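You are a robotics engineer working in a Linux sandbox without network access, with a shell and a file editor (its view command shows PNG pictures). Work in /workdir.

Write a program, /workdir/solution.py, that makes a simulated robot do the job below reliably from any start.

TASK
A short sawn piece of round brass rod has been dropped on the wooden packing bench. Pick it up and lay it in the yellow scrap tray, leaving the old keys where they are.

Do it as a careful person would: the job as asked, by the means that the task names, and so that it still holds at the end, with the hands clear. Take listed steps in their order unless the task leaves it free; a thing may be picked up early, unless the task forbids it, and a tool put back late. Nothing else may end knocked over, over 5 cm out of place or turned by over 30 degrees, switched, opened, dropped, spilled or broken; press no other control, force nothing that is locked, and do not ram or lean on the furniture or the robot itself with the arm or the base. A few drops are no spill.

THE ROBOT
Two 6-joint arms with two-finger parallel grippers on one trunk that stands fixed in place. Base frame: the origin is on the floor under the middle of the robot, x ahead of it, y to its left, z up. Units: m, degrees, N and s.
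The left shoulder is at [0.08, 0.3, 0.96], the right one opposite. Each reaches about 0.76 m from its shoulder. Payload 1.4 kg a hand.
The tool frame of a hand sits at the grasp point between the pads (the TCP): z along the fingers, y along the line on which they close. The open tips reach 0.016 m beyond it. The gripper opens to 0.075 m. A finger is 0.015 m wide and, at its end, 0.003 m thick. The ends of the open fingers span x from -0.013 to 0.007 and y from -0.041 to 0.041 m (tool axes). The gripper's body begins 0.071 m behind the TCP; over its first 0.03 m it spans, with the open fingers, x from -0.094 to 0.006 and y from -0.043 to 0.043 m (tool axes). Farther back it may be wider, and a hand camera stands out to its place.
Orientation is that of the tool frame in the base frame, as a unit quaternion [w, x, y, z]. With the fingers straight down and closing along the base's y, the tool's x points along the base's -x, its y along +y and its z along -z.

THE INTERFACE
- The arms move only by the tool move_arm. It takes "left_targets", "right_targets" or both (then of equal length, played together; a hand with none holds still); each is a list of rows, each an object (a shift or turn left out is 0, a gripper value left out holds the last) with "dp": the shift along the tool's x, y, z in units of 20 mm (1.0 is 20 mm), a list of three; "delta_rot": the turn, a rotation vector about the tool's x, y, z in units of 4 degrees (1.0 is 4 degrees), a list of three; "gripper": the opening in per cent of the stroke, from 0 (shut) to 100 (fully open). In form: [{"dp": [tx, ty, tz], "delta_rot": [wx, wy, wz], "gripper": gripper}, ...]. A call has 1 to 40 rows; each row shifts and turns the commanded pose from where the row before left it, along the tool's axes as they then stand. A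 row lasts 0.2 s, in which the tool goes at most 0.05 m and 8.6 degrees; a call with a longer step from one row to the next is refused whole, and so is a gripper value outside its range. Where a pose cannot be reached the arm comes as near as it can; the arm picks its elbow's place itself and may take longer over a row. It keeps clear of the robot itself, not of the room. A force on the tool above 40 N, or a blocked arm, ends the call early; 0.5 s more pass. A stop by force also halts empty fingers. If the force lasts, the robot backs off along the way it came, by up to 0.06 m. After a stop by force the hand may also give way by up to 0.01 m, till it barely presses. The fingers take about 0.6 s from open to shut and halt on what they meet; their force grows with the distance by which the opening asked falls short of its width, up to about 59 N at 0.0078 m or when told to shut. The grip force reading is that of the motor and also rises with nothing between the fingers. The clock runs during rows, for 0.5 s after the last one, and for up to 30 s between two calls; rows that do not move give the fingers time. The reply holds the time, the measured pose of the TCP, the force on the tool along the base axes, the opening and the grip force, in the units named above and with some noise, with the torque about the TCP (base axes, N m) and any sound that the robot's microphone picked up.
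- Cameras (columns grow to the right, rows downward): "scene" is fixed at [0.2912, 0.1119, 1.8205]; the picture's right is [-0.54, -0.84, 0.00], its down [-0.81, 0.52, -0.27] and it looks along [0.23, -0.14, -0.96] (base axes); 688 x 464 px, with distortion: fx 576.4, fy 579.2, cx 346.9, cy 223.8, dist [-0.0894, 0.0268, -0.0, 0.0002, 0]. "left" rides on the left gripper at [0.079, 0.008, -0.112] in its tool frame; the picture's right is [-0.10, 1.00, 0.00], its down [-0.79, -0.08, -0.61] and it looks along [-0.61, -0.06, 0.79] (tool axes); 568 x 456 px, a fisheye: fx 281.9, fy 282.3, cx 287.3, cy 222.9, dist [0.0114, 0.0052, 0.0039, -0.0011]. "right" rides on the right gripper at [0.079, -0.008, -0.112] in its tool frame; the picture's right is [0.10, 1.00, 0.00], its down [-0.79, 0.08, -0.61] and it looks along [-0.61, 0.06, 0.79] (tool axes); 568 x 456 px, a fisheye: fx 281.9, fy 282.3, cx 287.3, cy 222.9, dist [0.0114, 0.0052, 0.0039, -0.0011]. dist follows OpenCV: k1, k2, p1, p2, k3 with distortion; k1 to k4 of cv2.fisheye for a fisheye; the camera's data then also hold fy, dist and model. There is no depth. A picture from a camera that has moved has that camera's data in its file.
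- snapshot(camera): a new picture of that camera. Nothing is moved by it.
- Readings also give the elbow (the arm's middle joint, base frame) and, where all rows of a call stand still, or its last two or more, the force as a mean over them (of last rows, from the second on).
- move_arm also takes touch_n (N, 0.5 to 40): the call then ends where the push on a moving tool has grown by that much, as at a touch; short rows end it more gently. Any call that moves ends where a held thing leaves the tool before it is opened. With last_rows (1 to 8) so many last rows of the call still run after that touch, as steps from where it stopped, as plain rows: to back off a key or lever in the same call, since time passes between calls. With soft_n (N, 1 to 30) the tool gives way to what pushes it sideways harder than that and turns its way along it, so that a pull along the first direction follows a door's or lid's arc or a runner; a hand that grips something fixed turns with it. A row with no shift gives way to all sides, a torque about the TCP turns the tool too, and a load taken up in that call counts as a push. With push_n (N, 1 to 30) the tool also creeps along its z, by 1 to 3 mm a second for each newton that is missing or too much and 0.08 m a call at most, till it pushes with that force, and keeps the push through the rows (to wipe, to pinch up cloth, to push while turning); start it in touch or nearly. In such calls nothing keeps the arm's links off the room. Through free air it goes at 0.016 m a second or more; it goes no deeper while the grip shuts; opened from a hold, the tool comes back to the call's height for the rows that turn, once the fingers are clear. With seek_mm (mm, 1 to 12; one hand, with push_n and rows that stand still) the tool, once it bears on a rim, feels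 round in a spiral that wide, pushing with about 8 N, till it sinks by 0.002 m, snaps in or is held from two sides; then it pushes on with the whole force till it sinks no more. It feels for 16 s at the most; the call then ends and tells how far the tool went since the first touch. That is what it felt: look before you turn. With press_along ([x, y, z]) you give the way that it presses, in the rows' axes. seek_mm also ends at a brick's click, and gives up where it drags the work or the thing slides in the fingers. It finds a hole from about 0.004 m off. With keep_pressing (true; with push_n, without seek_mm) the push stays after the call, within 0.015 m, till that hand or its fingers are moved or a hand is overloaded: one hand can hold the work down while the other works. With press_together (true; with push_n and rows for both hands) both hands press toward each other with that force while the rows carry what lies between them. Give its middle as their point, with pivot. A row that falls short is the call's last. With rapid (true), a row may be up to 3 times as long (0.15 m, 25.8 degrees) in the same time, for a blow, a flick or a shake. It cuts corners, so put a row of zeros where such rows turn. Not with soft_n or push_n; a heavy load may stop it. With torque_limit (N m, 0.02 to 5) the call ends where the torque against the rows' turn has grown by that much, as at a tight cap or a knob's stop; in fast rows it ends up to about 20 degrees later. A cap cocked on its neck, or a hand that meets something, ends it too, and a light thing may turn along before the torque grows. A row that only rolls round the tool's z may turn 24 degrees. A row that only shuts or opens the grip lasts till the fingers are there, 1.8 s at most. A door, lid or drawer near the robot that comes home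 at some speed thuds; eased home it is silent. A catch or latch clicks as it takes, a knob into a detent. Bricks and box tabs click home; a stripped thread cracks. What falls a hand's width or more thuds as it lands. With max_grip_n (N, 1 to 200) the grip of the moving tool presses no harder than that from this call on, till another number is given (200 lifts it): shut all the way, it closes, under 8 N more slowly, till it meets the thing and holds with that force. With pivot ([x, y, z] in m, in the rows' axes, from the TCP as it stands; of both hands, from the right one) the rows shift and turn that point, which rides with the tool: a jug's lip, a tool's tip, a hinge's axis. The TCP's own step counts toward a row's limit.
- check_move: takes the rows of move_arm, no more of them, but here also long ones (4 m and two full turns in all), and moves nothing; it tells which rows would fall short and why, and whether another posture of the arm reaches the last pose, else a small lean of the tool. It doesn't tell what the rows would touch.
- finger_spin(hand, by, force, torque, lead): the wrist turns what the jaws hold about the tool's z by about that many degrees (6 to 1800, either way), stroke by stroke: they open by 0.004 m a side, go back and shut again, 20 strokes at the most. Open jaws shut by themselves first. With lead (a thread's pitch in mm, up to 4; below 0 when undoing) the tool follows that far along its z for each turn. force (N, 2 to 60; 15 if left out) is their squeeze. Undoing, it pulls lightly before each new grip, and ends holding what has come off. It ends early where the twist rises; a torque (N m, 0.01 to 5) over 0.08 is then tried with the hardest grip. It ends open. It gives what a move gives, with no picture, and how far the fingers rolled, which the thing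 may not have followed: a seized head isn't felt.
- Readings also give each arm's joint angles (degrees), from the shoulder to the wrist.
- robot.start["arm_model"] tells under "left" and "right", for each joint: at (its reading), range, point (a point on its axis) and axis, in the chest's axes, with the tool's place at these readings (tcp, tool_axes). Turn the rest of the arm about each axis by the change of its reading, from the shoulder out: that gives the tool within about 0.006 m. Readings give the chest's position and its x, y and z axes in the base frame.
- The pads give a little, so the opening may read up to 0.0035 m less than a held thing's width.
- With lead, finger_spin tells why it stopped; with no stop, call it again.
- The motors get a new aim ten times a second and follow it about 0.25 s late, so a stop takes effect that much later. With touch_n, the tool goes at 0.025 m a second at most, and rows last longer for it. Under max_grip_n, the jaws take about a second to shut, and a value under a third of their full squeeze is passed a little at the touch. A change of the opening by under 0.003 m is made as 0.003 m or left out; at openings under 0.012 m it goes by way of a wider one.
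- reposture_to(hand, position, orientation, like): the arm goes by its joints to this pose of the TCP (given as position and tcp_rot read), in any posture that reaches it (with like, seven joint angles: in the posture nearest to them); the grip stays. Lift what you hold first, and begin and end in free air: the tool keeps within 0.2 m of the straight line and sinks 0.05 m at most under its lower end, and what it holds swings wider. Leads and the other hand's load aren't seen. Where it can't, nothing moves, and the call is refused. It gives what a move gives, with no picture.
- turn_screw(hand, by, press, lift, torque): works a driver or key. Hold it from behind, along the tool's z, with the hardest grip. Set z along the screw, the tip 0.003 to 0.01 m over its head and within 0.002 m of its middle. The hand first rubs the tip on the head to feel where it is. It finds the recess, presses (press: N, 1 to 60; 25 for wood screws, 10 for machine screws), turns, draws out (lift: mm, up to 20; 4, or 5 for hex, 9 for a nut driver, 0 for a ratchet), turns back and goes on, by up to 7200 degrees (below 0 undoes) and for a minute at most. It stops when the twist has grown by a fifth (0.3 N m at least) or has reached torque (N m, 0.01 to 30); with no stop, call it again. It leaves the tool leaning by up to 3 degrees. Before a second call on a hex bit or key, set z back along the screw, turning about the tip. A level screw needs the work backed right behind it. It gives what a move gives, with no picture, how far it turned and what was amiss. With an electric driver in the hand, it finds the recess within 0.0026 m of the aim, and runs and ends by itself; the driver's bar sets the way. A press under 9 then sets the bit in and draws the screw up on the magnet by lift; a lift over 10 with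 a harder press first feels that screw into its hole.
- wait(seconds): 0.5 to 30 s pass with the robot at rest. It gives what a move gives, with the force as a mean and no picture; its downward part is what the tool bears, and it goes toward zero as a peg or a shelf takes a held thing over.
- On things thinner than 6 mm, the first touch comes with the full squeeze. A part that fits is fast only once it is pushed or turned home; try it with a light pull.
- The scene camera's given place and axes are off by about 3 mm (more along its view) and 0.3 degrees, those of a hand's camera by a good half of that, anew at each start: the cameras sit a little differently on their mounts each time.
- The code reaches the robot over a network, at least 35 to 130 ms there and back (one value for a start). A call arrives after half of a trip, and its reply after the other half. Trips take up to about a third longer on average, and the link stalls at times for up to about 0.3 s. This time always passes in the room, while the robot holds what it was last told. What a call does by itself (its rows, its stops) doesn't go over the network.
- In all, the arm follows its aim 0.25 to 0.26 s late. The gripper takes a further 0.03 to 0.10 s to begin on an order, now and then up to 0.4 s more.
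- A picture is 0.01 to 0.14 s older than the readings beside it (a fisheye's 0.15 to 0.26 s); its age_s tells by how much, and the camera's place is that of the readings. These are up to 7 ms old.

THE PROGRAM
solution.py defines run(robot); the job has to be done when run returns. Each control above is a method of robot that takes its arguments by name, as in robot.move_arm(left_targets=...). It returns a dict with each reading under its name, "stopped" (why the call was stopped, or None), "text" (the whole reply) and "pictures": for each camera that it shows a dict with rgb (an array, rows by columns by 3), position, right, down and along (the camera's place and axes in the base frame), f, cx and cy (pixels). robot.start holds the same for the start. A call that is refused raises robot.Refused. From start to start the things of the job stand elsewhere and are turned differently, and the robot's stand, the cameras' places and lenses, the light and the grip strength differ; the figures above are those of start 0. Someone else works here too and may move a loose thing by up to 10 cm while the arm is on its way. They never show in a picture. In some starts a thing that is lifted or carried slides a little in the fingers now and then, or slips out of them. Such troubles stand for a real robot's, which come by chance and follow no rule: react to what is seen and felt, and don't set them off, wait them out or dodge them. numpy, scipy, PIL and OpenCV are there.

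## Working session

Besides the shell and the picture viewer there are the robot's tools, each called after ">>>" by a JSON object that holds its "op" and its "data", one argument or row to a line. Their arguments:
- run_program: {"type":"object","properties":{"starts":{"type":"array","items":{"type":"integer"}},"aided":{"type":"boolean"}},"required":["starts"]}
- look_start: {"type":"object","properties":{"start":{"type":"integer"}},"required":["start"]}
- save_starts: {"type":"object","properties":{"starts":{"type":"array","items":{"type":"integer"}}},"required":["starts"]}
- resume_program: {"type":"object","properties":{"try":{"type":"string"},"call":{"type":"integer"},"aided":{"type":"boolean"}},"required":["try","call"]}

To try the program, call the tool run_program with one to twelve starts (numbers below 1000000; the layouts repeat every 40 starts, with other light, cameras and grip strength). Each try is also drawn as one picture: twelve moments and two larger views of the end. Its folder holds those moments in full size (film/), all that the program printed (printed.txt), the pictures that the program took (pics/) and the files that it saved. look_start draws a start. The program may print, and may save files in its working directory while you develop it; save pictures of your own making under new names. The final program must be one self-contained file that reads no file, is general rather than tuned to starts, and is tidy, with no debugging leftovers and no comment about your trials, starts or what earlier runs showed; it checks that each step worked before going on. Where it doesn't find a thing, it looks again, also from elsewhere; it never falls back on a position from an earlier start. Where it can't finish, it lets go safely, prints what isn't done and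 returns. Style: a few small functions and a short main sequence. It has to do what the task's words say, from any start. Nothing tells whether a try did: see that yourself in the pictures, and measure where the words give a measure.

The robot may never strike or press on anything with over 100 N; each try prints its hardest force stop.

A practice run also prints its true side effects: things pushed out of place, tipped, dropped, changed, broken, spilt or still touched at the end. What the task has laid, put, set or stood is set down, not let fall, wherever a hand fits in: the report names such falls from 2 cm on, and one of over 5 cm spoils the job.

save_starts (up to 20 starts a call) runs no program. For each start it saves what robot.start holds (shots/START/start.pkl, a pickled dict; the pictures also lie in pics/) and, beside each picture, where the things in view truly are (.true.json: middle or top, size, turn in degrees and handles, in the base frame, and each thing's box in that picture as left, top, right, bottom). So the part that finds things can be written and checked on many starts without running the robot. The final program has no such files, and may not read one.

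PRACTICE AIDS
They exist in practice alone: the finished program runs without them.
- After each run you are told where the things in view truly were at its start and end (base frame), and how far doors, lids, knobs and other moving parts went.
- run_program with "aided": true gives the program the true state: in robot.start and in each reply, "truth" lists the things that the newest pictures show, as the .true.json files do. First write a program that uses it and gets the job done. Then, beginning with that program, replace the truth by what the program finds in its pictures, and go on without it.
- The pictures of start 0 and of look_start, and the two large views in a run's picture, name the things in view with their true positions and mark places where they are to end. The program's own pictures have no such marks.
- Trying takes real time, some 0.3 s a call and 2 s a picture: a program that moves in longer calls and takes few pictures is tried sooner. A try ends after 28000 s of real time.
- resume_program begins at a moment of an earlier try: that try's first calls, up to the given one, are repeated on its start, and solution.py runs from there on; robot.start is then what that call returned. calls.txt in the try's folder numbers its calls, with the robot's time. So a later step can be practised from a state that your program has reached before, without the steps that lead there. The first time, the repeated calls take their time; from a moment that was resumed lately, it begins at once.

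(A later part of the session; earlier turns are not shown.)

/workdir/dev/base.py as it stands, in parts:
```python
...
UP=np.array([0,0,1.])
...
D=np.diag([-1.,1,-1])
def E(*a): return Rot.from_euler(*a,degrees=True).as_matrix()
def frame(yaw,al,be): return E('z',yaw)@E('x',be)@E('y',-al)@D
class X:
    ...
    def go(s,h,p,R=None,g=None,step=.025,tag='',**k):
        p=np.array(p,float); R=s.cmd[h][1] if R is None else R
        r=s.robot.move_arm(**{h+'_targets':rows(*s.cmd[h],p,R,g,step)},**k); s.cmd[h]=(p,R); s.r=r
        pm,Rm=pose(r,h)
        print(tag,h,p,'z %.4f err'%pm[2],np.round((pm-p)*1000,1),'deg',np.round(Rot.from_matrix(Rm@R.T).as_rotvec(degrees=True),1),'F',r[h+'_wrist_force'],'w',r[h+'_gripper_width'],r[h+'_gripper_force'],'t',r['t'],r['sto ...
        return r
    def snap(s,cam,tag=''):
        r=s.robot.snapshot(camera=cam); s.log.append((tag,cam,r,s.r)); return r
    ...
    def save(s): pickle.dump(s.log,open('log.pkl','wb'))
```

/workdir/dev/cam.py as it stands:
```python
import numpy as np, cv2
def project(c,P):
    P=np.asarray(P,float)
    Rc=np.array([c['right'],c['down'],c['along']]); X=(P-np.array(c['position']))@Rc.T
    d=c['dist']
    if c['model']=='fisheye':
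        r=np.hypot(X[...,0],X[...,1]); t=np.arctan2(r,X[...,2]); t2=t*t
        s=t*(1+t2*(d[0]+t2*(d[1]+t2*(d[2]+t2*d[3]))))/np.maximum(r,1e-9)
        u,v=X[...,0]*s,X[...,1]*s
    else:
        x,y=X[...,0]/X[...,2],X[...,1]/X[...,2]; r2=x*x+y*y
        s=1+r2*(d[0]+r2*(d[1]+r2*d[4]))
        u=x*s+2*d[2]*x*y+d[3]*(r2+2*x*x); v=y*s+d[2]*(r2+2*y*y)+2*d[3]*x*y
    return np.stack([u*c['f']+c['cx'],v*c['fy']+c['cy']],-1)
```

View /workdir/pics/a.png

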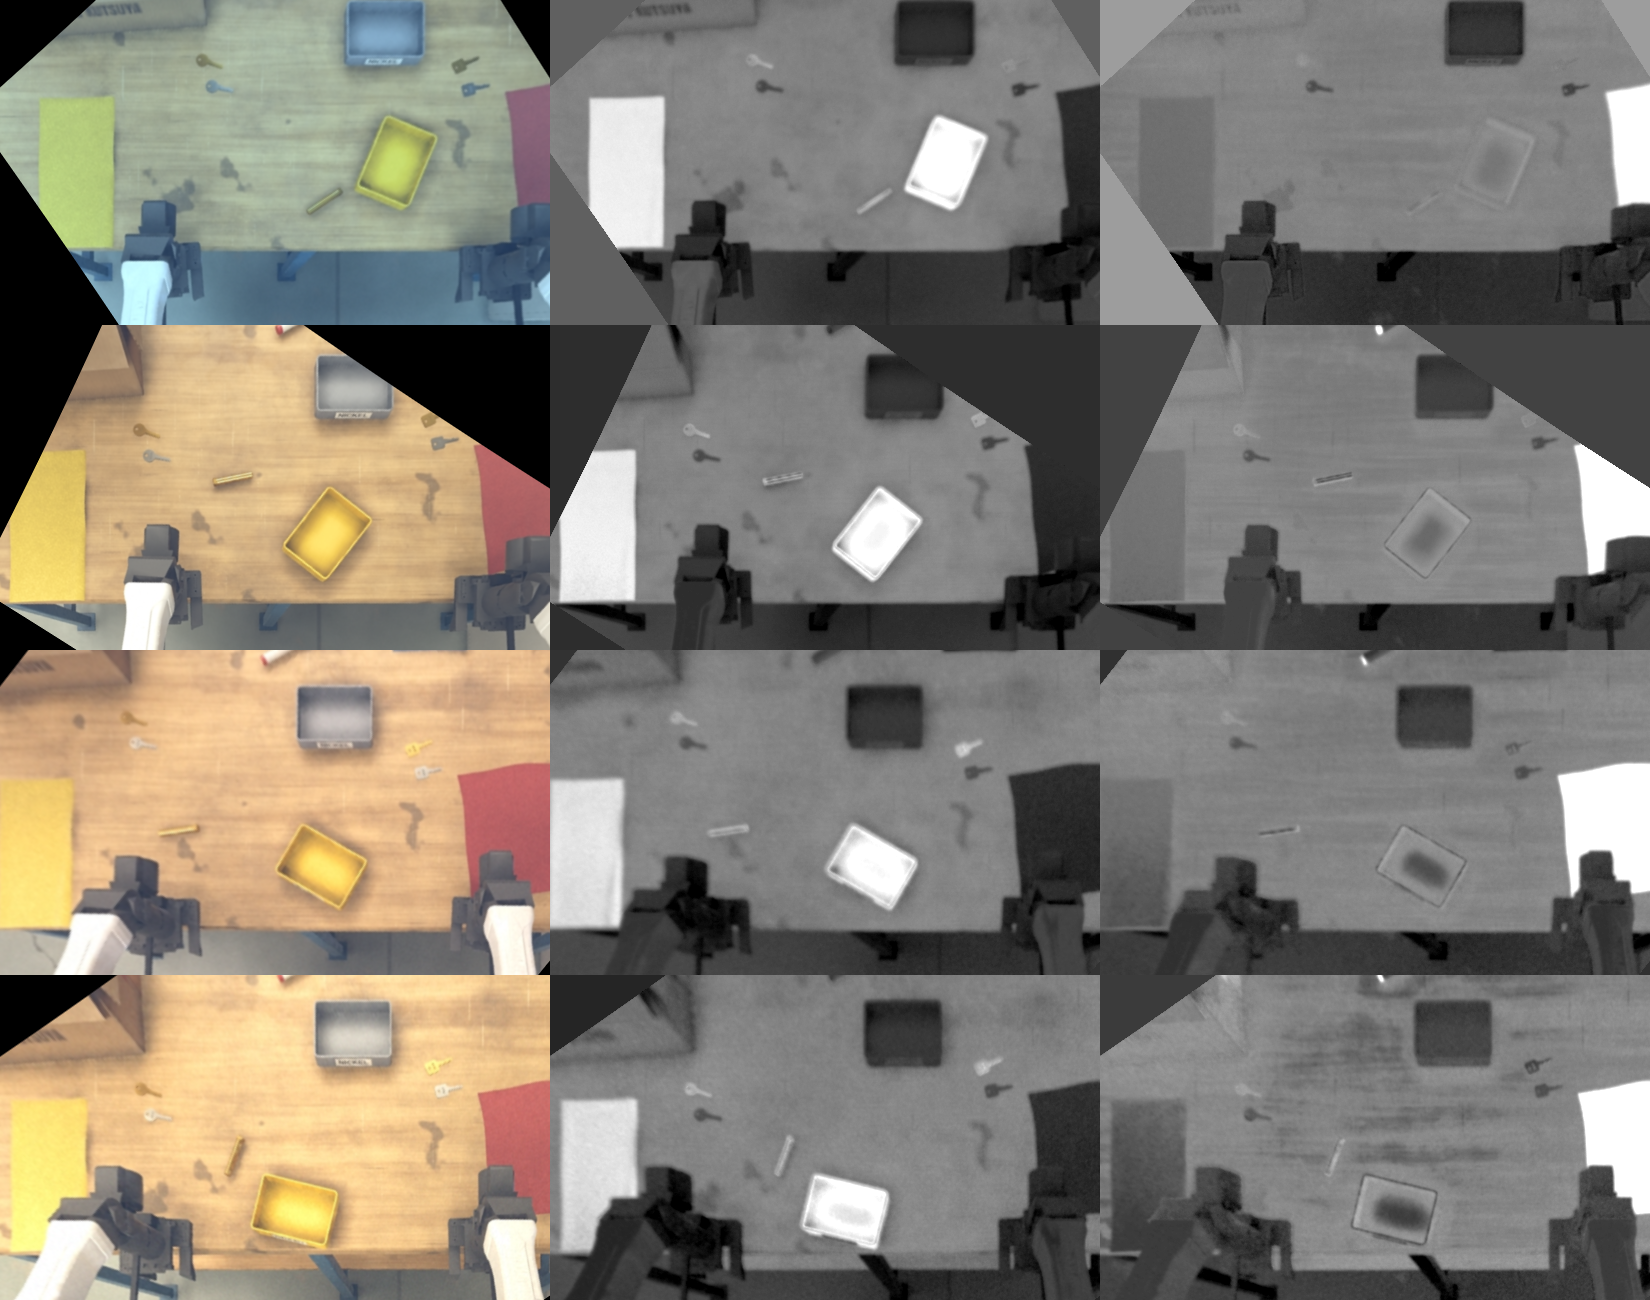

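View /workdir/pics/b.png

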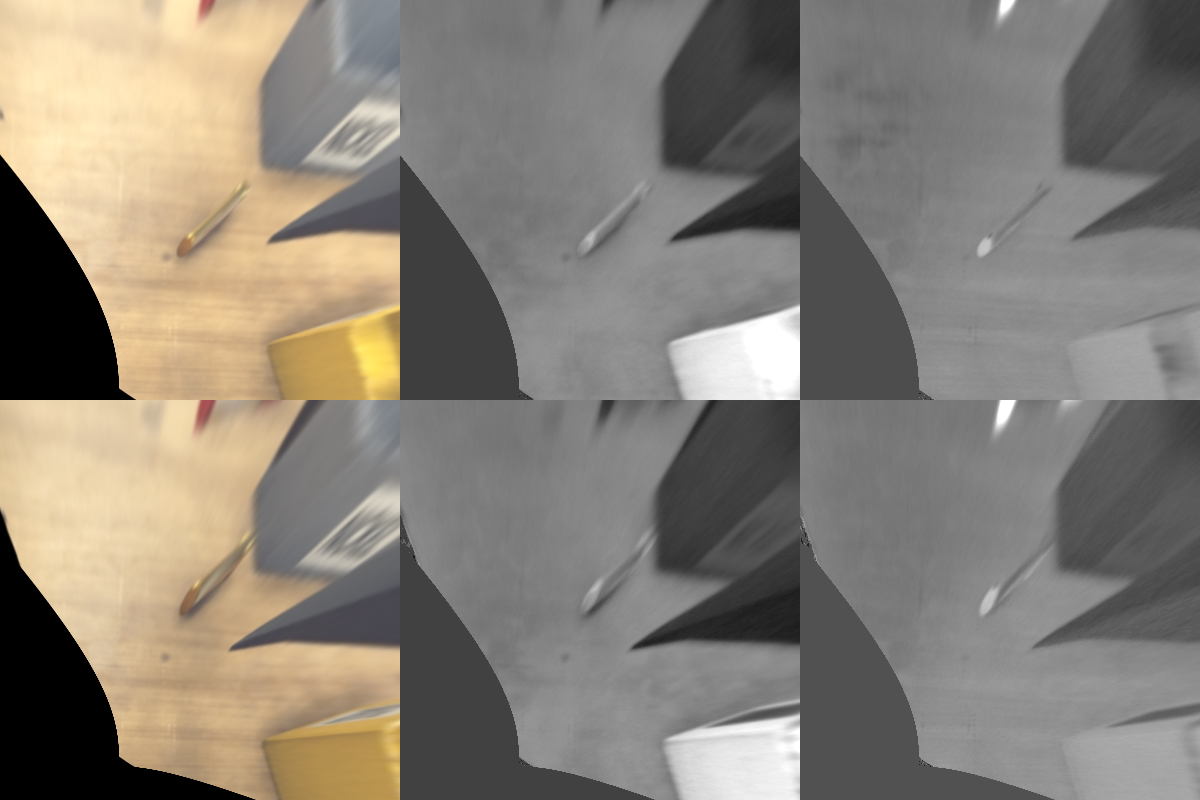

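```bash
cd /workdir; cat > dev/exp.py <<'E'
def tips(w): return np.array([[x,s*(w/2+.003),.016] for x in(.007,-.008) for s in(1,-1)])
def gpose(c,yaw,al,be,bias=0.0):
    R=frame(yaw,al,be); z=.88-(tips(.011)@R[2]).min()
    hc=z+.016*R[2,2]; k=.016+(0.886-hc)/R[2,2]
    p=np.array([c[0],c[1],.886])-k*R[:,2]
    n=np.array([-np.sin(np.radians(yaw)),np.cos(np.radians(yaw)),0])
    return p+n*bias*np.sin(np.radians(be)),R
def trial(x,h,dyaw,al,be,w=.045,s=0,force=20,lift=True,near=0):
    t=x.rod_any(h); yaw=t['yaw']; yaw=(yaw-near+90)%180-90+near
    c=np.array(t['centre'])-s*np.array([np.cos(np.radians(yaw)),np.sin(np.radians(yaw)),0])
    print('=== trial',dyaw,al,be,w,s)
    p,R=gpose(c,yaw+dyaw,al,be,.012); up=(w-.011)/2*abs(np.sin(np.radians(be)))
    x.go(h,p-.06*R[:,2],R,w/.075*100); x.snap(h,'hover')
    t2=x.rod_any(h)
    if np.hypot(*(np.array(t2['centre'])-t['centre'])[:2])>.005: return trial(x,h,dyaw,al,be,w,s,force,lift,near)
    x.go(h,p+UP*(up+.008),step=.012); 
    x.go(h,p+UP*(up-.02),step=.008); x.snap(h,'down')
    t2=x.rod_any(h)
    if np.hypot(*(np.array(t2['centre'])-t['centre'])[:2])>.01: 
        x.go(h,p-.06*R[:,2]); return trial(x,h,dyaw,al,be,w,s,force,lift,near)
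    n=10; rr=[{'dp':(R.T@-UP*up/n/.02).tolist(),'gripper':w/.075*100*(1-(i+1)/n)} for i in range(n)]+[{}]*3
    r=x.robot.move_arm(**{h+'_targets':rr},max_grip_n=force); x.cmd[h]=(p-UP*.02,R); x.r=r
    print('closed',r[h+'_position'],r[h+'_gripper_width'],r[h+'_gripper_force'],r['stopped']); x.snap(h,'closed'); x.rod_any(h)
    x.go(h,p-.04*R[:,2],step=.01); x.snap(h,'lift'); x.rod_any(h)
    x.go(h,p+UP*-.015,step=.008); x.rod_any(h)
    x.go(h,p+UP*-.015,g=25); x.go(h,p+UP*-.012,g=36); x.rod_any(h)
    x.go(h,p-.06*R[:,2],step=.012); x.rod_any(h)
def rod_any(s,h):
    r=s.robot.wait(seconds=.5); s.r=r
    t=[x for x in r['truth'] if x['name']=='plug follower']
    if not t:
        t=[x for x in s.robot.snapshot(camera=h)['truth'] if x['name']=='plug follower']
    if not t:
        t=[x for x in s.robot.snapshot(camera='scene')['truth'] if x['name']=='plug follower']
    print('   rod',[(x['centre'],x['yaw'],x['tilt']) for x in t]); return t[0] if t else None
X.rod_any=rod_any
E
cat dev/base.py dev/exp.py - > solution.py <<'E'
def run(robot):
    x=X(robot); h='left'
    x.snap('scene')
    x.go(h,[.397,.303,.97],D,50)
    trial(x,h,0,20,0)
    trial(x,h,40,30,0,w=.07)
    trial(x,h,0,20,30)
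    trial(x,h,0,20,-40)
    x.save()
E
```

```text
(no output)
```

>>> {"op": "run_program", "data": {
  "starts": [11],
  "aided": true
}}

```text
start 11: the program ran to its end; ended at 110 s after 90 calls; force stops 0; side effects: none; picture: runs/005_start11/film.png
truly, at the start (base frame, m): plug follower middle [0.518, 0.107, 0.886], turned 148.0 degrees; brass scrap tray top [0.574, -0.144, 0.883], turned 152.0 degrees; brass scrap tray middle [0.574, -0.144, 0.895], turned 152.0 degrees; shop rag middle [0.652, -0.451, 0.881], its own corners [[0.5, -0.335, 0.881], [0.533, -0.593, 0.881], [0.794, -0.563, 0.881], [0.762, -0.306, 0.883]], 100% lying open; old key middle [0.707, 0.331, 0.881], turned -100.0 degrees; polishing cloth middle [0.6, 0.551, 0.881], its own corners [[0.448, 0.627, 0.881], [0.449, 0.623, 0.883], [0.749, 0.623, 0.883], [0.749, 0.624, 0.881]], 52% lying open; old key middle [0.757, 0.351, 0.881], turned -108.0 degrees; old key middle [0.77, -0.249, 0.881], turned -76.0 degrees; old key middle [0.82, -0.229, 0.881], turned -65.0 degrees
truly, at the end (base frame, m): plug follower middle [0.488, 0.015, 0.886], turned 167.0 degrees; brass scrap tray top [0.574, -0.144, 0.883], turned 152.0 degrees; brass scrap tray middle [0.574, -0.144, 0.895], turned 152.0 degrees; shop rag middle [0.652, -0.451, 0.881], its own corners [[0.5, -0.335, 0.881], [0.533, -0.593, 0.881], [0.794, -0.563, 0.881], [0.762, -0.306, 0.883]], 100% lying open; old key middle [0.707, 0.331, 0.881], turned -100.0 degrees; old key middle [0.77, -0.249, 0.881], turned -76.0 degrees; old key middle [0.757, 0.351, 0.881], turned -108.0 degrees; old key middle [0.82, -0.229, 0.881], turned -65.0 degrees; nickel scrap tray middle [0.87, -0.06, 0.895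], turned -90.0 degrees
6.0, -7.6, 3.7] w 0.0454 0.0 t 63.5 
 left [0.4876 0.0247 0.8878] z 0.9070 err [-3.5 -0.1 19.2] deg [-17.9  -8.   -0.8] F [-3.9, 0.7, 6.8] w 0.0452 0.0 t 64.8 
   rod [([0.493, 0.027, 0.886], -174.0, 0)]
closed [0.4921, 0.013, 0.9033] 0.0118 18.2 None
   rod [([0.494, 0.024, 0.886], -175.0, 0)]
 left [0.476  0.0046 0.9319] z 0.9330 err [-1.3 10.6  1.1] deg [-18.7  -8.8  -0.7] F [-5.0, 5.8, -2.7] w 0.0118 18.0 t 73.4 
   rod [([0.477, 0.028, 0.915], -174.0, 2)]
 left [0.4876 0.0247 0.8843] z 0.9033 err [ 1. -9. 19.] deg [-18.7  -9.4  -1.2] F [3.7, -5.8, 9.1] w 0.0117 18.4 t 76.5 
   rod [([0.49, 0.027, 0.886], -175.0, 1)]
 left [0.4876 0.0247 0.8843] z 0.9042 err [ 0.7 -6.3 19.9] deg [-17.9  -9.3  -1.3] F [0.0, -1.3, 7.7] w 0.0185 0.1 t 78.6 
 left [0.4876 0.0247 0.8873] z 0.9052 err [ 0.6 -2.7 17.9] deg [-17.6  -8.9  -1.3] F [1.1, -2.8, 8.6] w 0.0263 0.1 t 79.4 
   rod [([0.49, 0.027, 0.886], -175.0, 0)]
 left [ 0.4701 -0.0055  0.9482] z 0.9518 err [ 5.2 10.3  3.6] deg [-20.  -11.   -0.9] F [-5.8, 6.5, -3.1] w 0.0265 0.0 t 82.2 
   rod [([0.489, 0.029, 0.886], -174.0, 0)]
   rod [([0.489, 0.029, 0.886], -174.0, 0)]
=== trial 0 20 -40 0.045 0
 left [0.4584 0.0653 0.942 ] z 0.9245 err [  1.7   9.6 -17.5] deg [-18.   -9.5  -0.4] F [0.8, -0.3, 2.0] w 0.0445 0.2 t 87.3 
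   rod [([0.489, 0.029, 0.886], -174.0, 0)]
 left [0.4826 0.0314 0.9177] z 0.9183 err [ 3.7 10.9  0.6] deg [-18.6  -9.7  -0.2] F [-5.3, 3.9, 3.4] w 0.0445 0.1 t 90.1 
 left [0.4826 0.0314 0.8897] z 0.9171 err [14.9  3.  27.4] deg [-21.  -12.5  -0.8] F [-6.9, 8.5, 8.8] w 0.0442 0.0 t 91.4 
   rod [([0.489, 0.029, 0.886], -174.0, 0)]
closed [0.4999, 0.0253, 0.8984] 0.0 0.1 None
   rod [([0.488, 0.015, 0.886], 167.0, 0)]
 left [0.4665 0.054  0.9276] z 0.9056 err [  3.    5.1 -22. ] deg [-18.2  -8.3  -0. ] F [3.5, -1.6, -2.2] w 0.0 0.0 t 98.7 
   rod [([0.488, 0.015, 0.886], 167.0, 0)]
 left [0.4826 0.0314 0.8838] z 0.8983 err [13.9  1.8 14.5] deg [-20.  -11.   -0.3] F [-8.1, 7.6, 7.0] w 0.0 0.0 t 101.8 
   rod [([0.488, 0.015, 0.886], 167.0, 0)]
 left [0.4826 0.0314 0.8838] z 0.9078 err [15.8 -2.2 24. ] deg [-21.3 -12.4  -1.5] F [1.7, 1.2, 0.8] w 0.0189 0.0 t 104.3 
 left [0.4826 0.0314 0.8868] z 0.9098 err [14.6 -4.7 23. ] deg [-22.7 -14.8  -1.8] F [-1.1, 3.9, 5.8] w 0.0267 0.0 t 105.6 
   rod [([0.488, 0.015, 0.886], 167.0, 0)]
 left [0.4584 0.0653 0.942 ] z 0.9115 err [ -0.8   8.8 -30.5] deg [-20.  -10.9  -0.1] F [3.7, -1.6, -2.3] w 0.0269 0.1 t 108.5 
   rod [([0.488, 0.015, 0.886], 167.0, 0)]
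```

```bash
cd /workdir; head -62 runs/005_start11/printed.txt | cut -c1-170; python3 -c "
import pickle,numpy as np,cv2
log=pickle.load(open('runs/005_start11/log.pkl','rb'))
o=[r['pictures'][c]['rgb'][60:330,130:440] for t,c,r,_ in log if c=='left']
print([t for t,c,r,_ in log])
o=(o+[o[0]*0]*20)[:20]
cv2.imwrite('pics/a.png',np.vstack([np.hstack(o[j:j+5]) for j in(0,5,10,15)])[...,::-1])
"
```

```text
 left [0.397 0.303 0.97 ] z 0.9636 err [-2.1 -1.7 -6.4] deg [-0.2  0.9 -0.1] F [-2.2, 0.4, -2.7] w 0.038 0.0 t 1.4 
   rod [([0.518, 0.107, 0.886], 148.0, 0)]
=== trial 0 20 0 0.045 0
 left [0.4971 0.1201 0.9538] z 0.9560 err [-2.   2.1  2.2] deg [ 0.2 -0.2  0.7] F [-10.9, 4.4, -4.2] w 0.045 0.0 t 4.9 
   rod [([0.5, 0.014, 0.886], 150.0, 0)]
   rod [([0.5, 0.014, 0.886], 150.0, 0)]
=== trial 0 20 0 0.045 0
 left [0.4786 0.0263 0.9538] z 0.9567 err [-0.   1.1  2.9] deg [-0.6 -0.2 -0.5] F [-9.2, 6.3, -3.9] w 0.045 0.1 t 8.5 
   rod [([0.5, 0.014, 0.886], 150.0, 0)]
 left [0.4964 0.0161 0.9054] z 0.9100 err [-1.8  0.8  4.6] deg [-0.5  0.1 -0.4] F [-4.5, 1.9, -0.7] w 0.045 0.0 t 11.2 
 left [0.4964 0.0161 0.8774] z 0.9019 err [-0.1 -0.3 24.5] deg [-1.  -1.1 -0.3] F [6.2, -3.6, 9.3] w 0.0449 0.0 t 12.6 
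   rod [([0.5, 0.014, 0.886], 150.0, 0)]
closed [0.4974, 0.0153, 0.9021] 0.0116 21.9 None
   rod [([0.504, 0.02, 0.886], 148.0, 0)]
 left [0.4845 0.0229 0.935 ] z 0.9220 err [ -2.    2.3 -13. ] deg [ 0.8  1.4 -0.2] F [-1.4, 0.9, -3.1] w 0.0114 22.1 t 21.3 
   rod [([0.489, 0.029, 0.905], 148.0, 4)]
 left [0.4964 0.0161 0.8824] z 0.9021 err [-1.3 -0.1 19.7] deg [-0.6 -0.9 -0.2] F [-0.8, 0.4, 6.5] w 0.0114 21.9 t 24.4 
   rod [([0.502, 0.021, 0.886], 148.0, 0)]
 left [0.4964 0.0161 0.8824] z 0.9022 err [-1.2 -0.9 19.8] deg [-0.9 -1.  -0.1] F [3.8, -2.1, 7.8] w 0.0185 0.1 t 26.3 
 left [0.4964 0.0161 0.8854] z 0.9019 err [-2.6 -2.3 16.5] deg [-1.1 -0.6 -0.3] F [-9.3, 5.7, 1.5] w 0.0265 0.0 t 27.1 
   rod [([0.502, 0.021, 0.886], 148.0, 0)]
 left [0.4786 0.0263 0.9538] z 0.9444 err [-1.3 -0.7 -9.4] deg [ 0.4  1.2 -0.3] F [0.9, -1.0, -1.6] w 0.0265 0.0 t 29.9 
   rod [([0.502, 0.021, 0.886], 148.0, 0)]
   rod [([0.502, 0.021, 0.886], 148.0, 0)]
=== trial 40 30 0 0.07 0
 left [0.4658 0.0159 0.9493] z 0.9435 err [-0.9  1.1 -5.8] deg [ 0.3  0.9 -0.1] F [-1.3, 2.2, -0.8] w 0.0703 0.0 t 34.0 
   rod [([0.502, 0.021, 0.886], 148.0, 0)]
 left [0.4955 0.0201 0.9054] z 0.9111 err [-1.7  0.5  5.7] deg [-0.1 -0.2  0.3] F [-4.9, 3.5, -0.9] w 0.0703 0.0 t 36.8 
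 left [0.4955 0.0201 0.8774] z 0.9039 err [ 0.7 -1.8 26.5] deg [-0.9 -1.5  0.1] F [3.3, -3.5, 9.6] w 0.0699 0.1 t 38.2 
   rod [([0.502, 0.021, 0.886], 148.0, 0)]
closed [0.4992, 0.0152, 0.9034] 0.0116 19.7 None
   rod [([0.503, 0.024, 0.887], -174.0, 0)]
 left [0.4757 0.0173 0.932 ] z 0.9180 err [ -1.8   3.5 -14. ] deg [ 0.9  1.4 -0. ] F [-5.5, 5.1, -3.6] w 0.0116 19.7 t 48.1 
   rod [([0.477, 0.031, 0.9], -173.0, 5)]
 left [0.4955 0.0201 0.8824] z 0.9033 err [-4.4 -2.6 20.9] deg [-0.6 -0.8 -0.2] F [-3.9, 1.1, 6.6] w 0.0116 19.9 t 51.3 
   rod [([0.493, 0.026, 0.887], -174.0, 2)]
 left [0.4955 0.0201 0.8824] z 0.9036 err [-4.3 -1.  21.2] deg [-0.1 -0.9 -0.4] F [-2.4, -0.5, 7.9] w 0.0185 0.1 t 53.4 
 left [0.4955 0.0201 0.8854] z 0.9038 err [-4.9  3.  18.4] deg [ 0.6 -0.5 -0.3] F [-7.2, 4.7, 3.8] w 0.0273 0.1 t 54.7 
   rod [([0.493, 0.026, 0.886], -174.0, 0)]
 left [0.4658 0.0159 0.9493] z 0.9385 err [ -0.6   2.7 -10.8] deg [ 0.9  1.2 -0.1] F [0.2, 0.0, -3.6] w 0.0274 0.1 t 57.5 
   rod [([0.493, 0.027, 0.886], -174.0, 0)]
   rod [([0.493, 0.027, 0.886], -174.0, 0)]
=== trial 0 20 30 0.045 0
 left [ 0.4701 -0.0055  0.9482] z 0.9470 err [-3.8 15.1 -1.2] deg [-18.8  -8.7  -0.7] F [-5.1, 5.0, -3.1] w 0.0454 0.1 t 60.9 
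   rod [([0.493, 0.027, 0.886], -174.0, 0)]
 left [0.4876 0.0247 0.9158] z 0.9088 err [-3.2  1.2 -7. ] deg [-17.9  -8.   -0.7] F [6.0, -7.6, 3.7] w 0.0454 0.0 t 63.5 
 left [0.4876 0.0247 0.8878] z 0.9070 err [-3.5 -0.1 19.2] deg [-17.9  -8.   -0.8] F [-3.9, 0.7, 6.8] w 0.0452 0.0 t 64.8 
   rod [([0.493, 0.027, 0.886], -174.0, 0)]
closed [0.4921, 0.013, 0.9033] 0.0118 18.2 None
   rod [([0.494, 0.024, 0.886], -175.0, 0)]
 left [0.476  0.0046 0.9319] z 0.9330 err [-1.3 10.6  1.1] deg [-18.7  -8.8  -0.7] F [-5.0, 5.8, -2.7] w 0.0118 18.0 t 73.4 
   rod [([0.477, 0.028, 0.915], -174.0, 2)]
 left [0.4876 0.0247 0.8843] z 0.9033 err [ 1. -9. 19.] deg [-18.7  -9.4  -1.2] F [3.7, -5.8, 9.1] w 0.0117 18.4 t 76.5 
   rod [([0.49, 0.027, 0.886], -175.0, 1)]
 left [0.4876 0.0247 0.8843] z 0.9042 err [ 0.7 -6.3 19.9] deg [-17.9  -9.3  -1.3] F [0.0, -1.3, 7.7] w 0.0185 0.1 t 78.6 
 left [0.4876 0.0247 0.8873] z 0.9052 err [ 0.6 -2.7 17.9] deg [-17.6  -8.9  -1.3] F [1.1, -2.8, 8.6] w 0.0263 0.1 t 79.4 
   rod [([0.49, 0.027, 0.886], -175.0, 0)]
 left [ 0.4701 -0.0055  0.9482] z 0.9518 err [ 5.2 10.3  3.6] deg [-20.  -11.   -0.9] F [-5.8, 6.5, -3.1] w 0.0265 0.0 t 82.2 
   rod [([0.489, 0.029, 0.886], -174.0, 0)]
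   rod [([0.489, 0.029, 0.886], -174.0, 0)]
=== trial 0 20 -40 0.045 0
 left [0.4584 0.0653 0.942 ] z 0.9245 err [  1.7   9.6 -17.5] deg [-18.   -9.5  -0.4] F [0.8, -0.3, 2.0] w 0.0445 0.2 t 87.3 
['', 'hover', 'hover', 'down', 'closed', 'lift', 'hover', 'down', 'closed', 'lift', 'hover', 'down', 'closed', 'lift', 'hover', 'down', 'closed', 'lift']
```

View /workdir/pics/a.png

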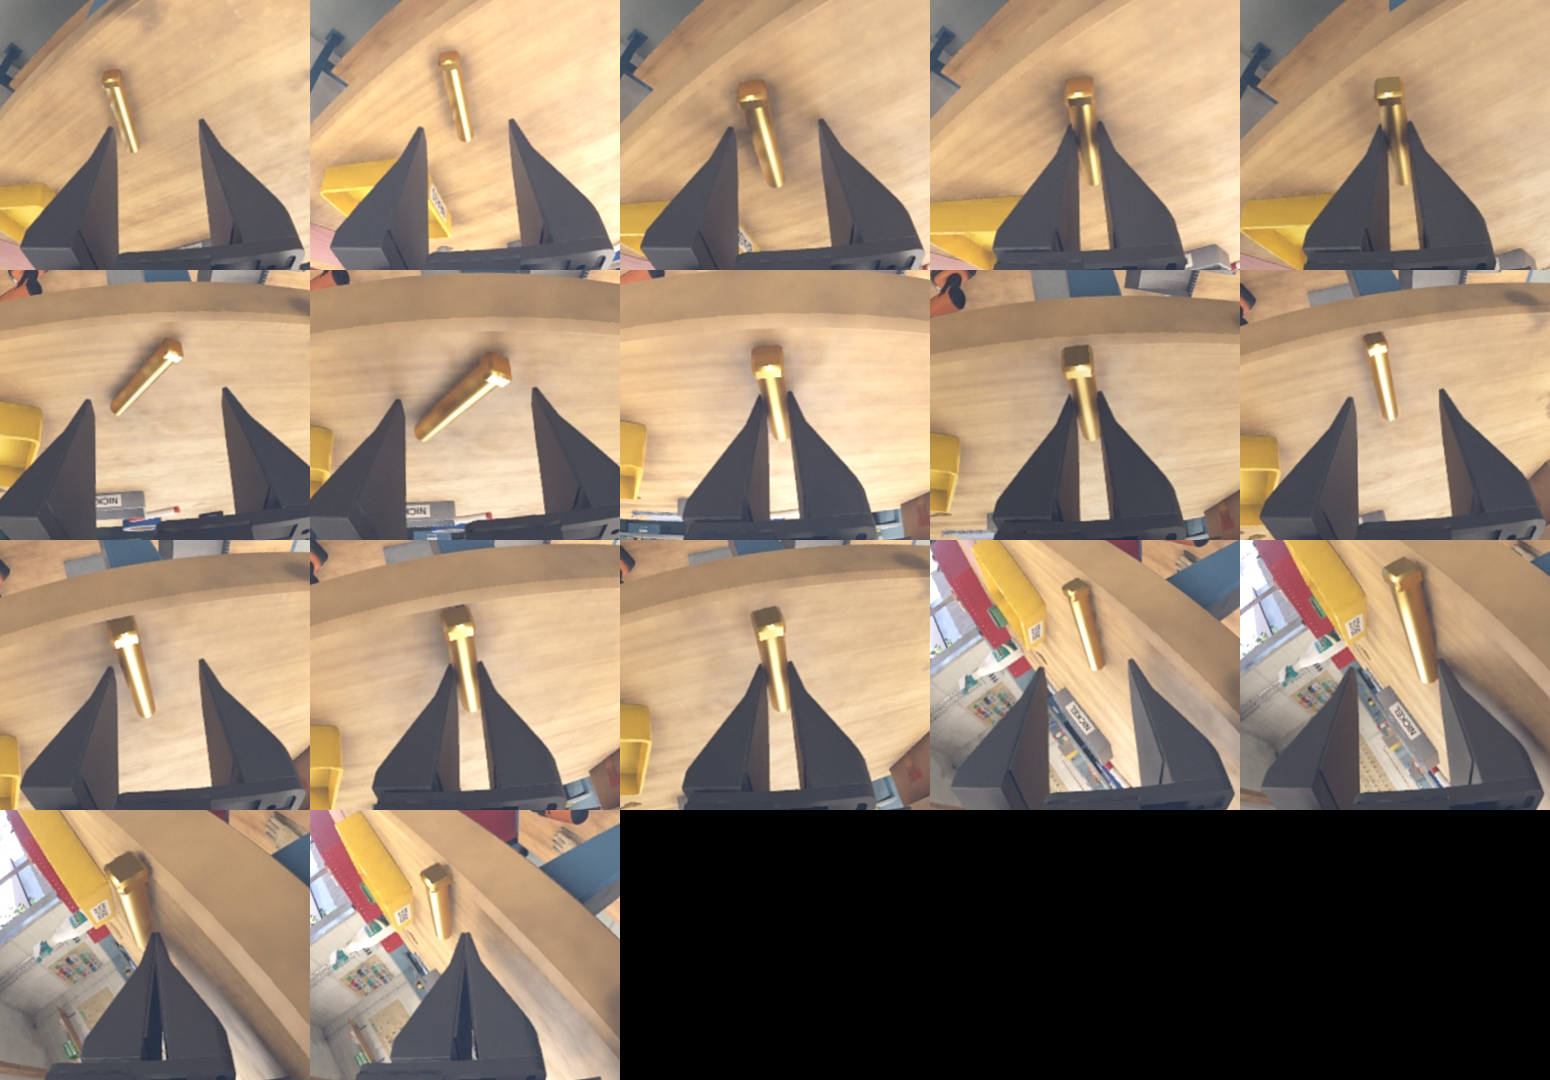

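```bash
cd /workdir; cat > dev/exp2.py <<'E'
L1,L2=0.264,np.hypot(.245,.06)
def dist(side,p,R):
    x,z=R[...,0],R[...,2]
    P=p-0.1663*z-0.044*x-np.array([0.06,0.3*side,0.96])
    az=np.arctan2(P[1],P[0]); pitch=np.arctan2(-z[2],z[0]*np.cos(az)+z[1]*np.sin(az))
    return np.hypot(np.hypot(P[0],P[1])-0.02-0.074*np.cos(pitch),P[2]+0.074*np.sin(pitch))
def rake(x,h,th,roll,over=.012,press=.016,pull=.08):
    t=x.rod_any(h); c=np.array(t['centre']); sh=np.array([.06,.3,c[2]])
    u=(c-sh)/np.linalg.norm(c-sh); a=np.array([np.cos(np.radians(t['yaw'])),np.sin(np.radians(t['yaw'])),0]); a*=np.sign(a@u)
    g=c-a*(.04-over); g[2]=.893
    u=(g-sh)*[1,1,0]; u/=np.linalg.norm(u)
    az=np.degrees(np.arctan2(u[1],u[0]))+3.3*np.sign(roll)
    R=E('z',az)@E('y',-th)@D@E('z',roll); p=g-R[:,2]*.014+UP*.003
    print('=== rake',th,roll,'d',dist(1,p,R),dist(1,p+UP*.02,R))
    x.go(h,p-.08*R[:,2]+UP*.02,R,0); print(x.r['text'][:150].split('\n')[0]); x.snap(h,'hover')
    x.go(h,p-.03*R[:,2]+UP*.015,R,0); x.snap(h,'hover')
    t2=x.rod_any(h)
    if np.hypot(*(np.array(t2['centre'])-t['centre'])[:2])>.005: return rake(x,h,th,roll,over,press,pull)
    x.go(h,p+UP*.012,step=.008); x.snap(h,'over'); print(x.r['left_joint angles'],x.r['text'][:150].split('\n')[0])
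    x.go(h,p-UP*press,step=.008); x.snap(h,'down'); x.snap('scene'); x.rod_any(h); print(x.r['left_joint angles'])
    for k in(.25,.5,1):
        x.go(h,p-UP*press-u*pull*k,step=.008); x.rod_any(h); x.snap(h,'pull')
    x.go(h,p-u*pull+UP*.04)
E
cat dev/base.py dev/exp.py dev/exp2.py - > solution.py <<'E'
def run(robot):
    x=X(robot); h='left'
    x.snap('scene')
    x.go(h,[.397,.303,.97],D,50)
    x.go(h,[.62,.2,1.0],frame(-15,55,0))
    rake(x,h,64,85)
    x.save()
E
```

```text
(no output)
```

>>> {"op": "run_program", "data": {
  "starts": [5],
  "aided": true
}}

```text
start 5: the program ran to its end; ended at 24 s after 25 calls; force stops 0; side effects: none; picture: runs/006_start5/film.png
truly, at the start (base frame, m): plug follower middle [0.81, 0.083, 0.886], turned 157.0 degrees; brass scrap tray top [0.692, -0.193, 0.883], turned 87.0 degrees; brass scrap tray middle [0.692, -0.193, 0.895], turned 87.0 degrees; polishing cloth middle [0.65, 0.501, 0.881], its own corners [[0.498, 0.577, 0.881], [0.499, 0.573, 0.883], [0.799, 0.573, 0.883], [0.799, 0.574, 0.881]], 52% lying open; shop rag middle [0.702, -0.501, 0.881], its own corners [[0.55, -0.385, 0.881], [0.583, -0.643, 0.881], [0.844, -0.613, 0.881], [0.812, -0.356, 0.883]], 100% lying open; old key middle [0.82, -0.299, 0.881], turned -76.0 degrees
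truly, at the end (base frame, m): plug follower middle [0.747, 0.109, 0.886], turned 163.0 degrees; brass scrap tray top [0.692, -0.193, 0.883], turned 87.0 degrees; old key middle [0.848, 0.281, 0.881], turned -100.0 degrees; old key middle [0.898, 0.301, 0.881], turned -108.0 degrees; brass scrap tray middle [0.692, -0.193, 0.895], turned 87.0 degrees; nickel scrap tray middle [0.92, -0.11, 0.895], turned -90.0 degrees; shop rag middle [0.702, -0.501, 0.881], its own corners [[0.55, -0.385, 0.881], [0.583, -0.643, 0.881], [0.844, -0.613, 0.881], [0.812, -0.356, 0.883]], 100% lying open; polishing cloth middle [0.65, 0.501, 0.881], its own corners [[0.498, 0.577, 0.881], [0.499, 0.573, 0.883], [0.799, 0.573, 0.883], [0.799, 0.574, 0.881]], 52% lying open; marker pen middle [1.07, -0.02, 0.889], turned -60.0 degrees; old key middle [0.82, -0.299, 0.881], turned -76.0 degrees; old key middle [0.87, -0.279, 0.881], turned -65.0 degrees
 left [0.397 0.303 0.97 ] z 0.9619 err [-1.9 -1.1 -8.1] deg [-0.3  0.9  0. ] F [-1.1, -1.5, -2.6] w 0.0381 0.1 t 1.4 
 left [0.62 0.2  1.  ] z 1.0064 err [-1.   4.1  6.4] deg [-0.2 -0.6  0.8] F [-5.6, 1.1, -0.4] w 0.0381 0.0 t 4.0 
   rod [([0.81, 0.083, 0.886], 157.0, 0)]
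=== rake 64 85 d 0.5139262065476555 0.5163026443388612
 left [0.7018 0.1123 0.9572] z 0.9595 err [-1.7  1.2  2.3] deg [-0.5  0.2  0.4] F [-4.9, 2.5, 2.1] w 0.0 39.3 t 8.6 
t: 8.6
 left [0.7456 0.1026 0.9303] z 0.9341 err [-2.1 -0.7  3.8] deg [-0.5 -0.4  0.4] F [-15.9, 5.8, -0.3] w 0.0 39.0 t 9.9 
   rod [([0.81, 0.083, 0.886], 157.0, 0)]
 left [0.7719 0.0967 0.9141] z 0.9660 err [ 6.1 -3.8 51.9] deg [-2.3 -6.7  0.2] F [-10.7, 4.2, 4.1] w 0.0 39.2 t 12.4 
[21.2, 75.3, 0.0, 23.5, 10.3, 97.9, -81.3] t: 12.4
 left [0.7719 0.0967 0.8861] z 0.9438 err [10.1 -4.5 57.7] deg [-2.1 -7.8  0.1] F [-12.3, 3.2, 5.0] w 0.0 39.4 t 13.8 
   rod [([0.812, 0.083, 0.886], 157.0, 0)]
[21.1, 77.0, 0.0, 28.5, 5.4, 98.1, -82.0]
 left [0.7527 0.1022 0.8861] z 0.8818 err [ 3.4 -1.1 -4.3] deg [ 0.6 -0.7  0.1] F [14.3, -4.8, -1.4] w 0.0 39.4 t 16.2 
   rod [([0.812, 0.083, 0.886], 157.0, 0)]
 left [0.7335 0.1076 0.8861] z 0.9170 err [11.8 -3.2 30.9] deg [-1.2 -5.2  0.1] F [11.1, -3.6, 1.7] w 0.0 39.4 t 18.5 
   rod [([0.797, 0.09, 0.886], 159.0, 0)]
 left [0.695  0.1186 0.8861] z 0.9221 err [13.3 -3.5 36. ] deg [-1.7 -6.5 -0. ] F [8.4, -2.9, 1.2] w 0.0 39.0 t 21.4 
   rod [([0.761, 0.103, 0.886], 161.0, 0)]
 left [0.695  0.1186 0.9421] z 0.9263 err [ -0.7   2.7 -15.8] deg [ 1.   0.8 -0. ] F [-1.6, 0.5, -3.3] w 0.0 39.7 t 23.8
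```

```bash
cd /workdir; python3 -c "
import pickle,numpy as np,cv2
log=pickle.load(open('runs/006_start5/log.pkl','rb'))
for t,c,r,s in log[1:]: print(t,s['t'],s['left_position'],s['left_joint angles'],r['pictures'][c]['position'],[k for k in s if k not in log[0][3]])
print(log[3][3]['text'])
o=[cv2.resize(r['pictures'][c]['rgb'],(426,342)) for t,c,r,_ in log[1:]]
o=(o+[o[0]*0]*20)[:8]
cv2.imwrite('pics/a.png',np.vstack([np.hstack(o[j:j+4]) for j in(0,4)])[...,::-1])
"
```

```text
hover 8.6 [0.7001, 0.1135, 0.9595] [22.1, 47.9, 0.0, 71.3, -2.7, 98.6, -80.1] [0.6181 0.2123 1.0088] ["left joints allow a turn about the tool's z of"]
hover 9.9 [0.7435, 0.1019, 0.9341] [21.6, 62.2, 0.0, 51.1, 2.5, 98.3, -80.5] [0.6606 0.2007 0.9827] ["left joints allow a turn about the tool's z of"]
over 12.4 [0.778, 0.0929, 0.966] [21.2, 75.3, 0.0, 23.5, 10.3, 97.9, -81.3] [0.6913 0.1935 1.004 ] ["left joints allow a turn about the tool's z of"]
down 13.8 [0.782, 0.0922, 0.9438] [21.2, 76.7, 0.0, 26.7, 4.7, 98.2, -82.0] [0.6943 0.1928 0.9782] ["left joints allow a turn about the tool's z of"]
 13.8 [0.782, 0.0922, 0.9438] [21.2, 76.7, 0.0, 26.7, 4.7, 98.2, -82.0] [0.3421 0.127  1.8449] ["left joints allow a turn about the tool's z of"]
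pull 17.3 [0.7577, 0.1004, 0.8862] [21.2, 70.6, 0.0, 46.2, -1.8, 98.2, -81.8] [0.6751 0.1991 0.9369] ['left_mean force', 'right_mean force']
pull 19.6 [0.7456, 0.1041, 0.9225] [21.3, 62.0, 0.0, 59.6, -11.8, 98.2, -81.8] [0.6588 0.2045 0.9604] ['left_mean force', 'right_mean force']
pull 22.5 [0.7083, 0.1151, 0.9218] [21.6, 52.5, 0.0, 78.4, -21.4, 98.3, -81.7] [0.6216 0.2157 0.9594] ['left_mean force', 'right_mean force']
t: 12.4
left_position: [0.778, 0.0929, 0.966]
left_tcp_rot: [0.472, 0.609, 0.54, 0.339]
left_wrist_force: [-10.7, 4.2, 4.1]
left_wrist_torque: [-0.08, -0.09, 0.03]
left_gripper_width: 0.0
left_gripper_force: 39.2
left_joint angles: [21.2, 75.3, 0.0, 23.5, 10.3, 97.9, -81.3]
left_elbow: [0.3171, 0.201, 1.027]
right_position: [0.3969, -0.3032, 0.8844]
right_tcp_rot: [0.0, 0.001, 1.0, -0.003]
right_wrist_force: [-0.3, 0.1, -0.4]
right_wrist_torque: [-0.02, 0.0, 0.03]
right_gripper_width: 0.075
right_gripper_force: 0.0
right_joint angles: [-0.4, 26.8, 0.0, 93.3, 59.9, 90.3, -0.2]
right_elbow: [0.1991, -0.3011, 1.1962]
left joints allow a turn about the tool's z of: [30.0, 0.0]
chest position: [-0.0001, -0.0001, 0.9599]
chest axes: [[1.0, 0.0, 0.0001], [0.0, 1.0, 0.0], [-0.0001, 0.0, 1.0]]
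```

View /workdir/pics/a.png

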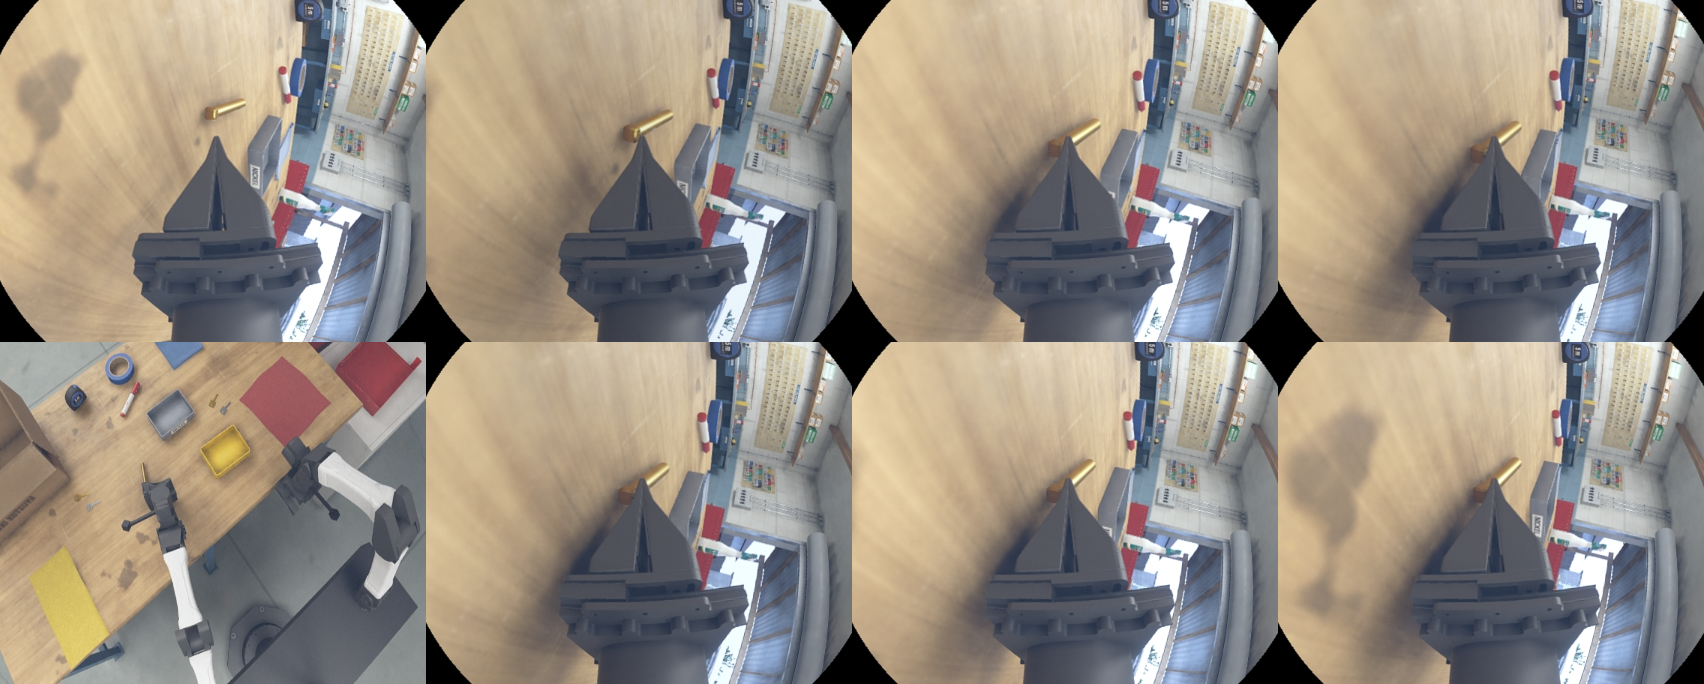

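```bash
cd /workdir; cat > dev/v4.py <<'E'
import pickle,numpy as np,cv2
from cam import *
from scipy.spatial.transform import Rotation as Rot
log=pickle.load(open('runs/006_start5/log.pkl','rb'))
def box(c,s,yaw):
    a=np.radians(yaw); R=np.array([[np.cos(a),-np.sin(a),0],[np.sin(a),np.cos(a),0],[0,0,1]])
    return np.array([c+R@(np.array([i,j,k])*s/2) for i in(-1,1) for j in(-1,1) for k in(-1,1)])
o=[]
for t,cn,r,s in log[2:]:
    c=r['pictures'][cn]; im=c['rgb'].copy()
    for th in r['truth']:
        if 'size' in th and 'centre' in th:
            for p in project(c,box(np.array(th['centre']),np.array(th['size']),th['yaw'])): cv2.circle(im,tuple(np.int32(p)),2,(255,0,255),-1)
    if cn=='scene':
        q=s['left_tcp_rot'];R=Rot.from_quat([*q[1:],q[0]]).as_matrix()
        for p in project(c,np.array(s['left_position'])+np.array([[0,0,.016],[.088,.008,-.12]])@R.T): cv2.circle(im,tuple(np.int32(p)),2,(0,255,0),-1)
        im=cv2.resize(im[120:348,100:384],(568,456),interpolation=cv2.INTER_CUBIC)
    cv2.putText(im,t+str(s['left_position']),(100,440),0,.6,(0,255,0)); o.append(im)
cv2.imwrite('pics/a.png',np.vstack([np.hstack(o[j:j+3]) for j in(0,3)])[...,::-1])
E
python3 dev/v4.py; cat runs/006_start5/calls.txt | tr '\n' ';'
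```

```text
1 0.1 s snapshot;2 1.4 s move_arm;3 4.0 s move_arm;4 5.1 s wait;5 8.6 s move_arm;6 8.7 s snapshot;7 9.9 s move_arm;8 9.9 s snapshot;9 11.0 s wait;10 12.4 s move_arm;11 12.4 s snapshot;12 13.8 s move_arm;13 13.9 s snapshot;14 14.0 s snapshot;15 15.0 s wait;16 16.2 s move_arm;17 17.3 s wait;18 17.3 s snapshot;19 18.5 s move_arm;20 19.6 s wait;21 19.7 s snapshot;22 21.4 s move_arm;23 22.5 s wait;24 22.6 s snapshot;25 23.8 s move_arm;
```

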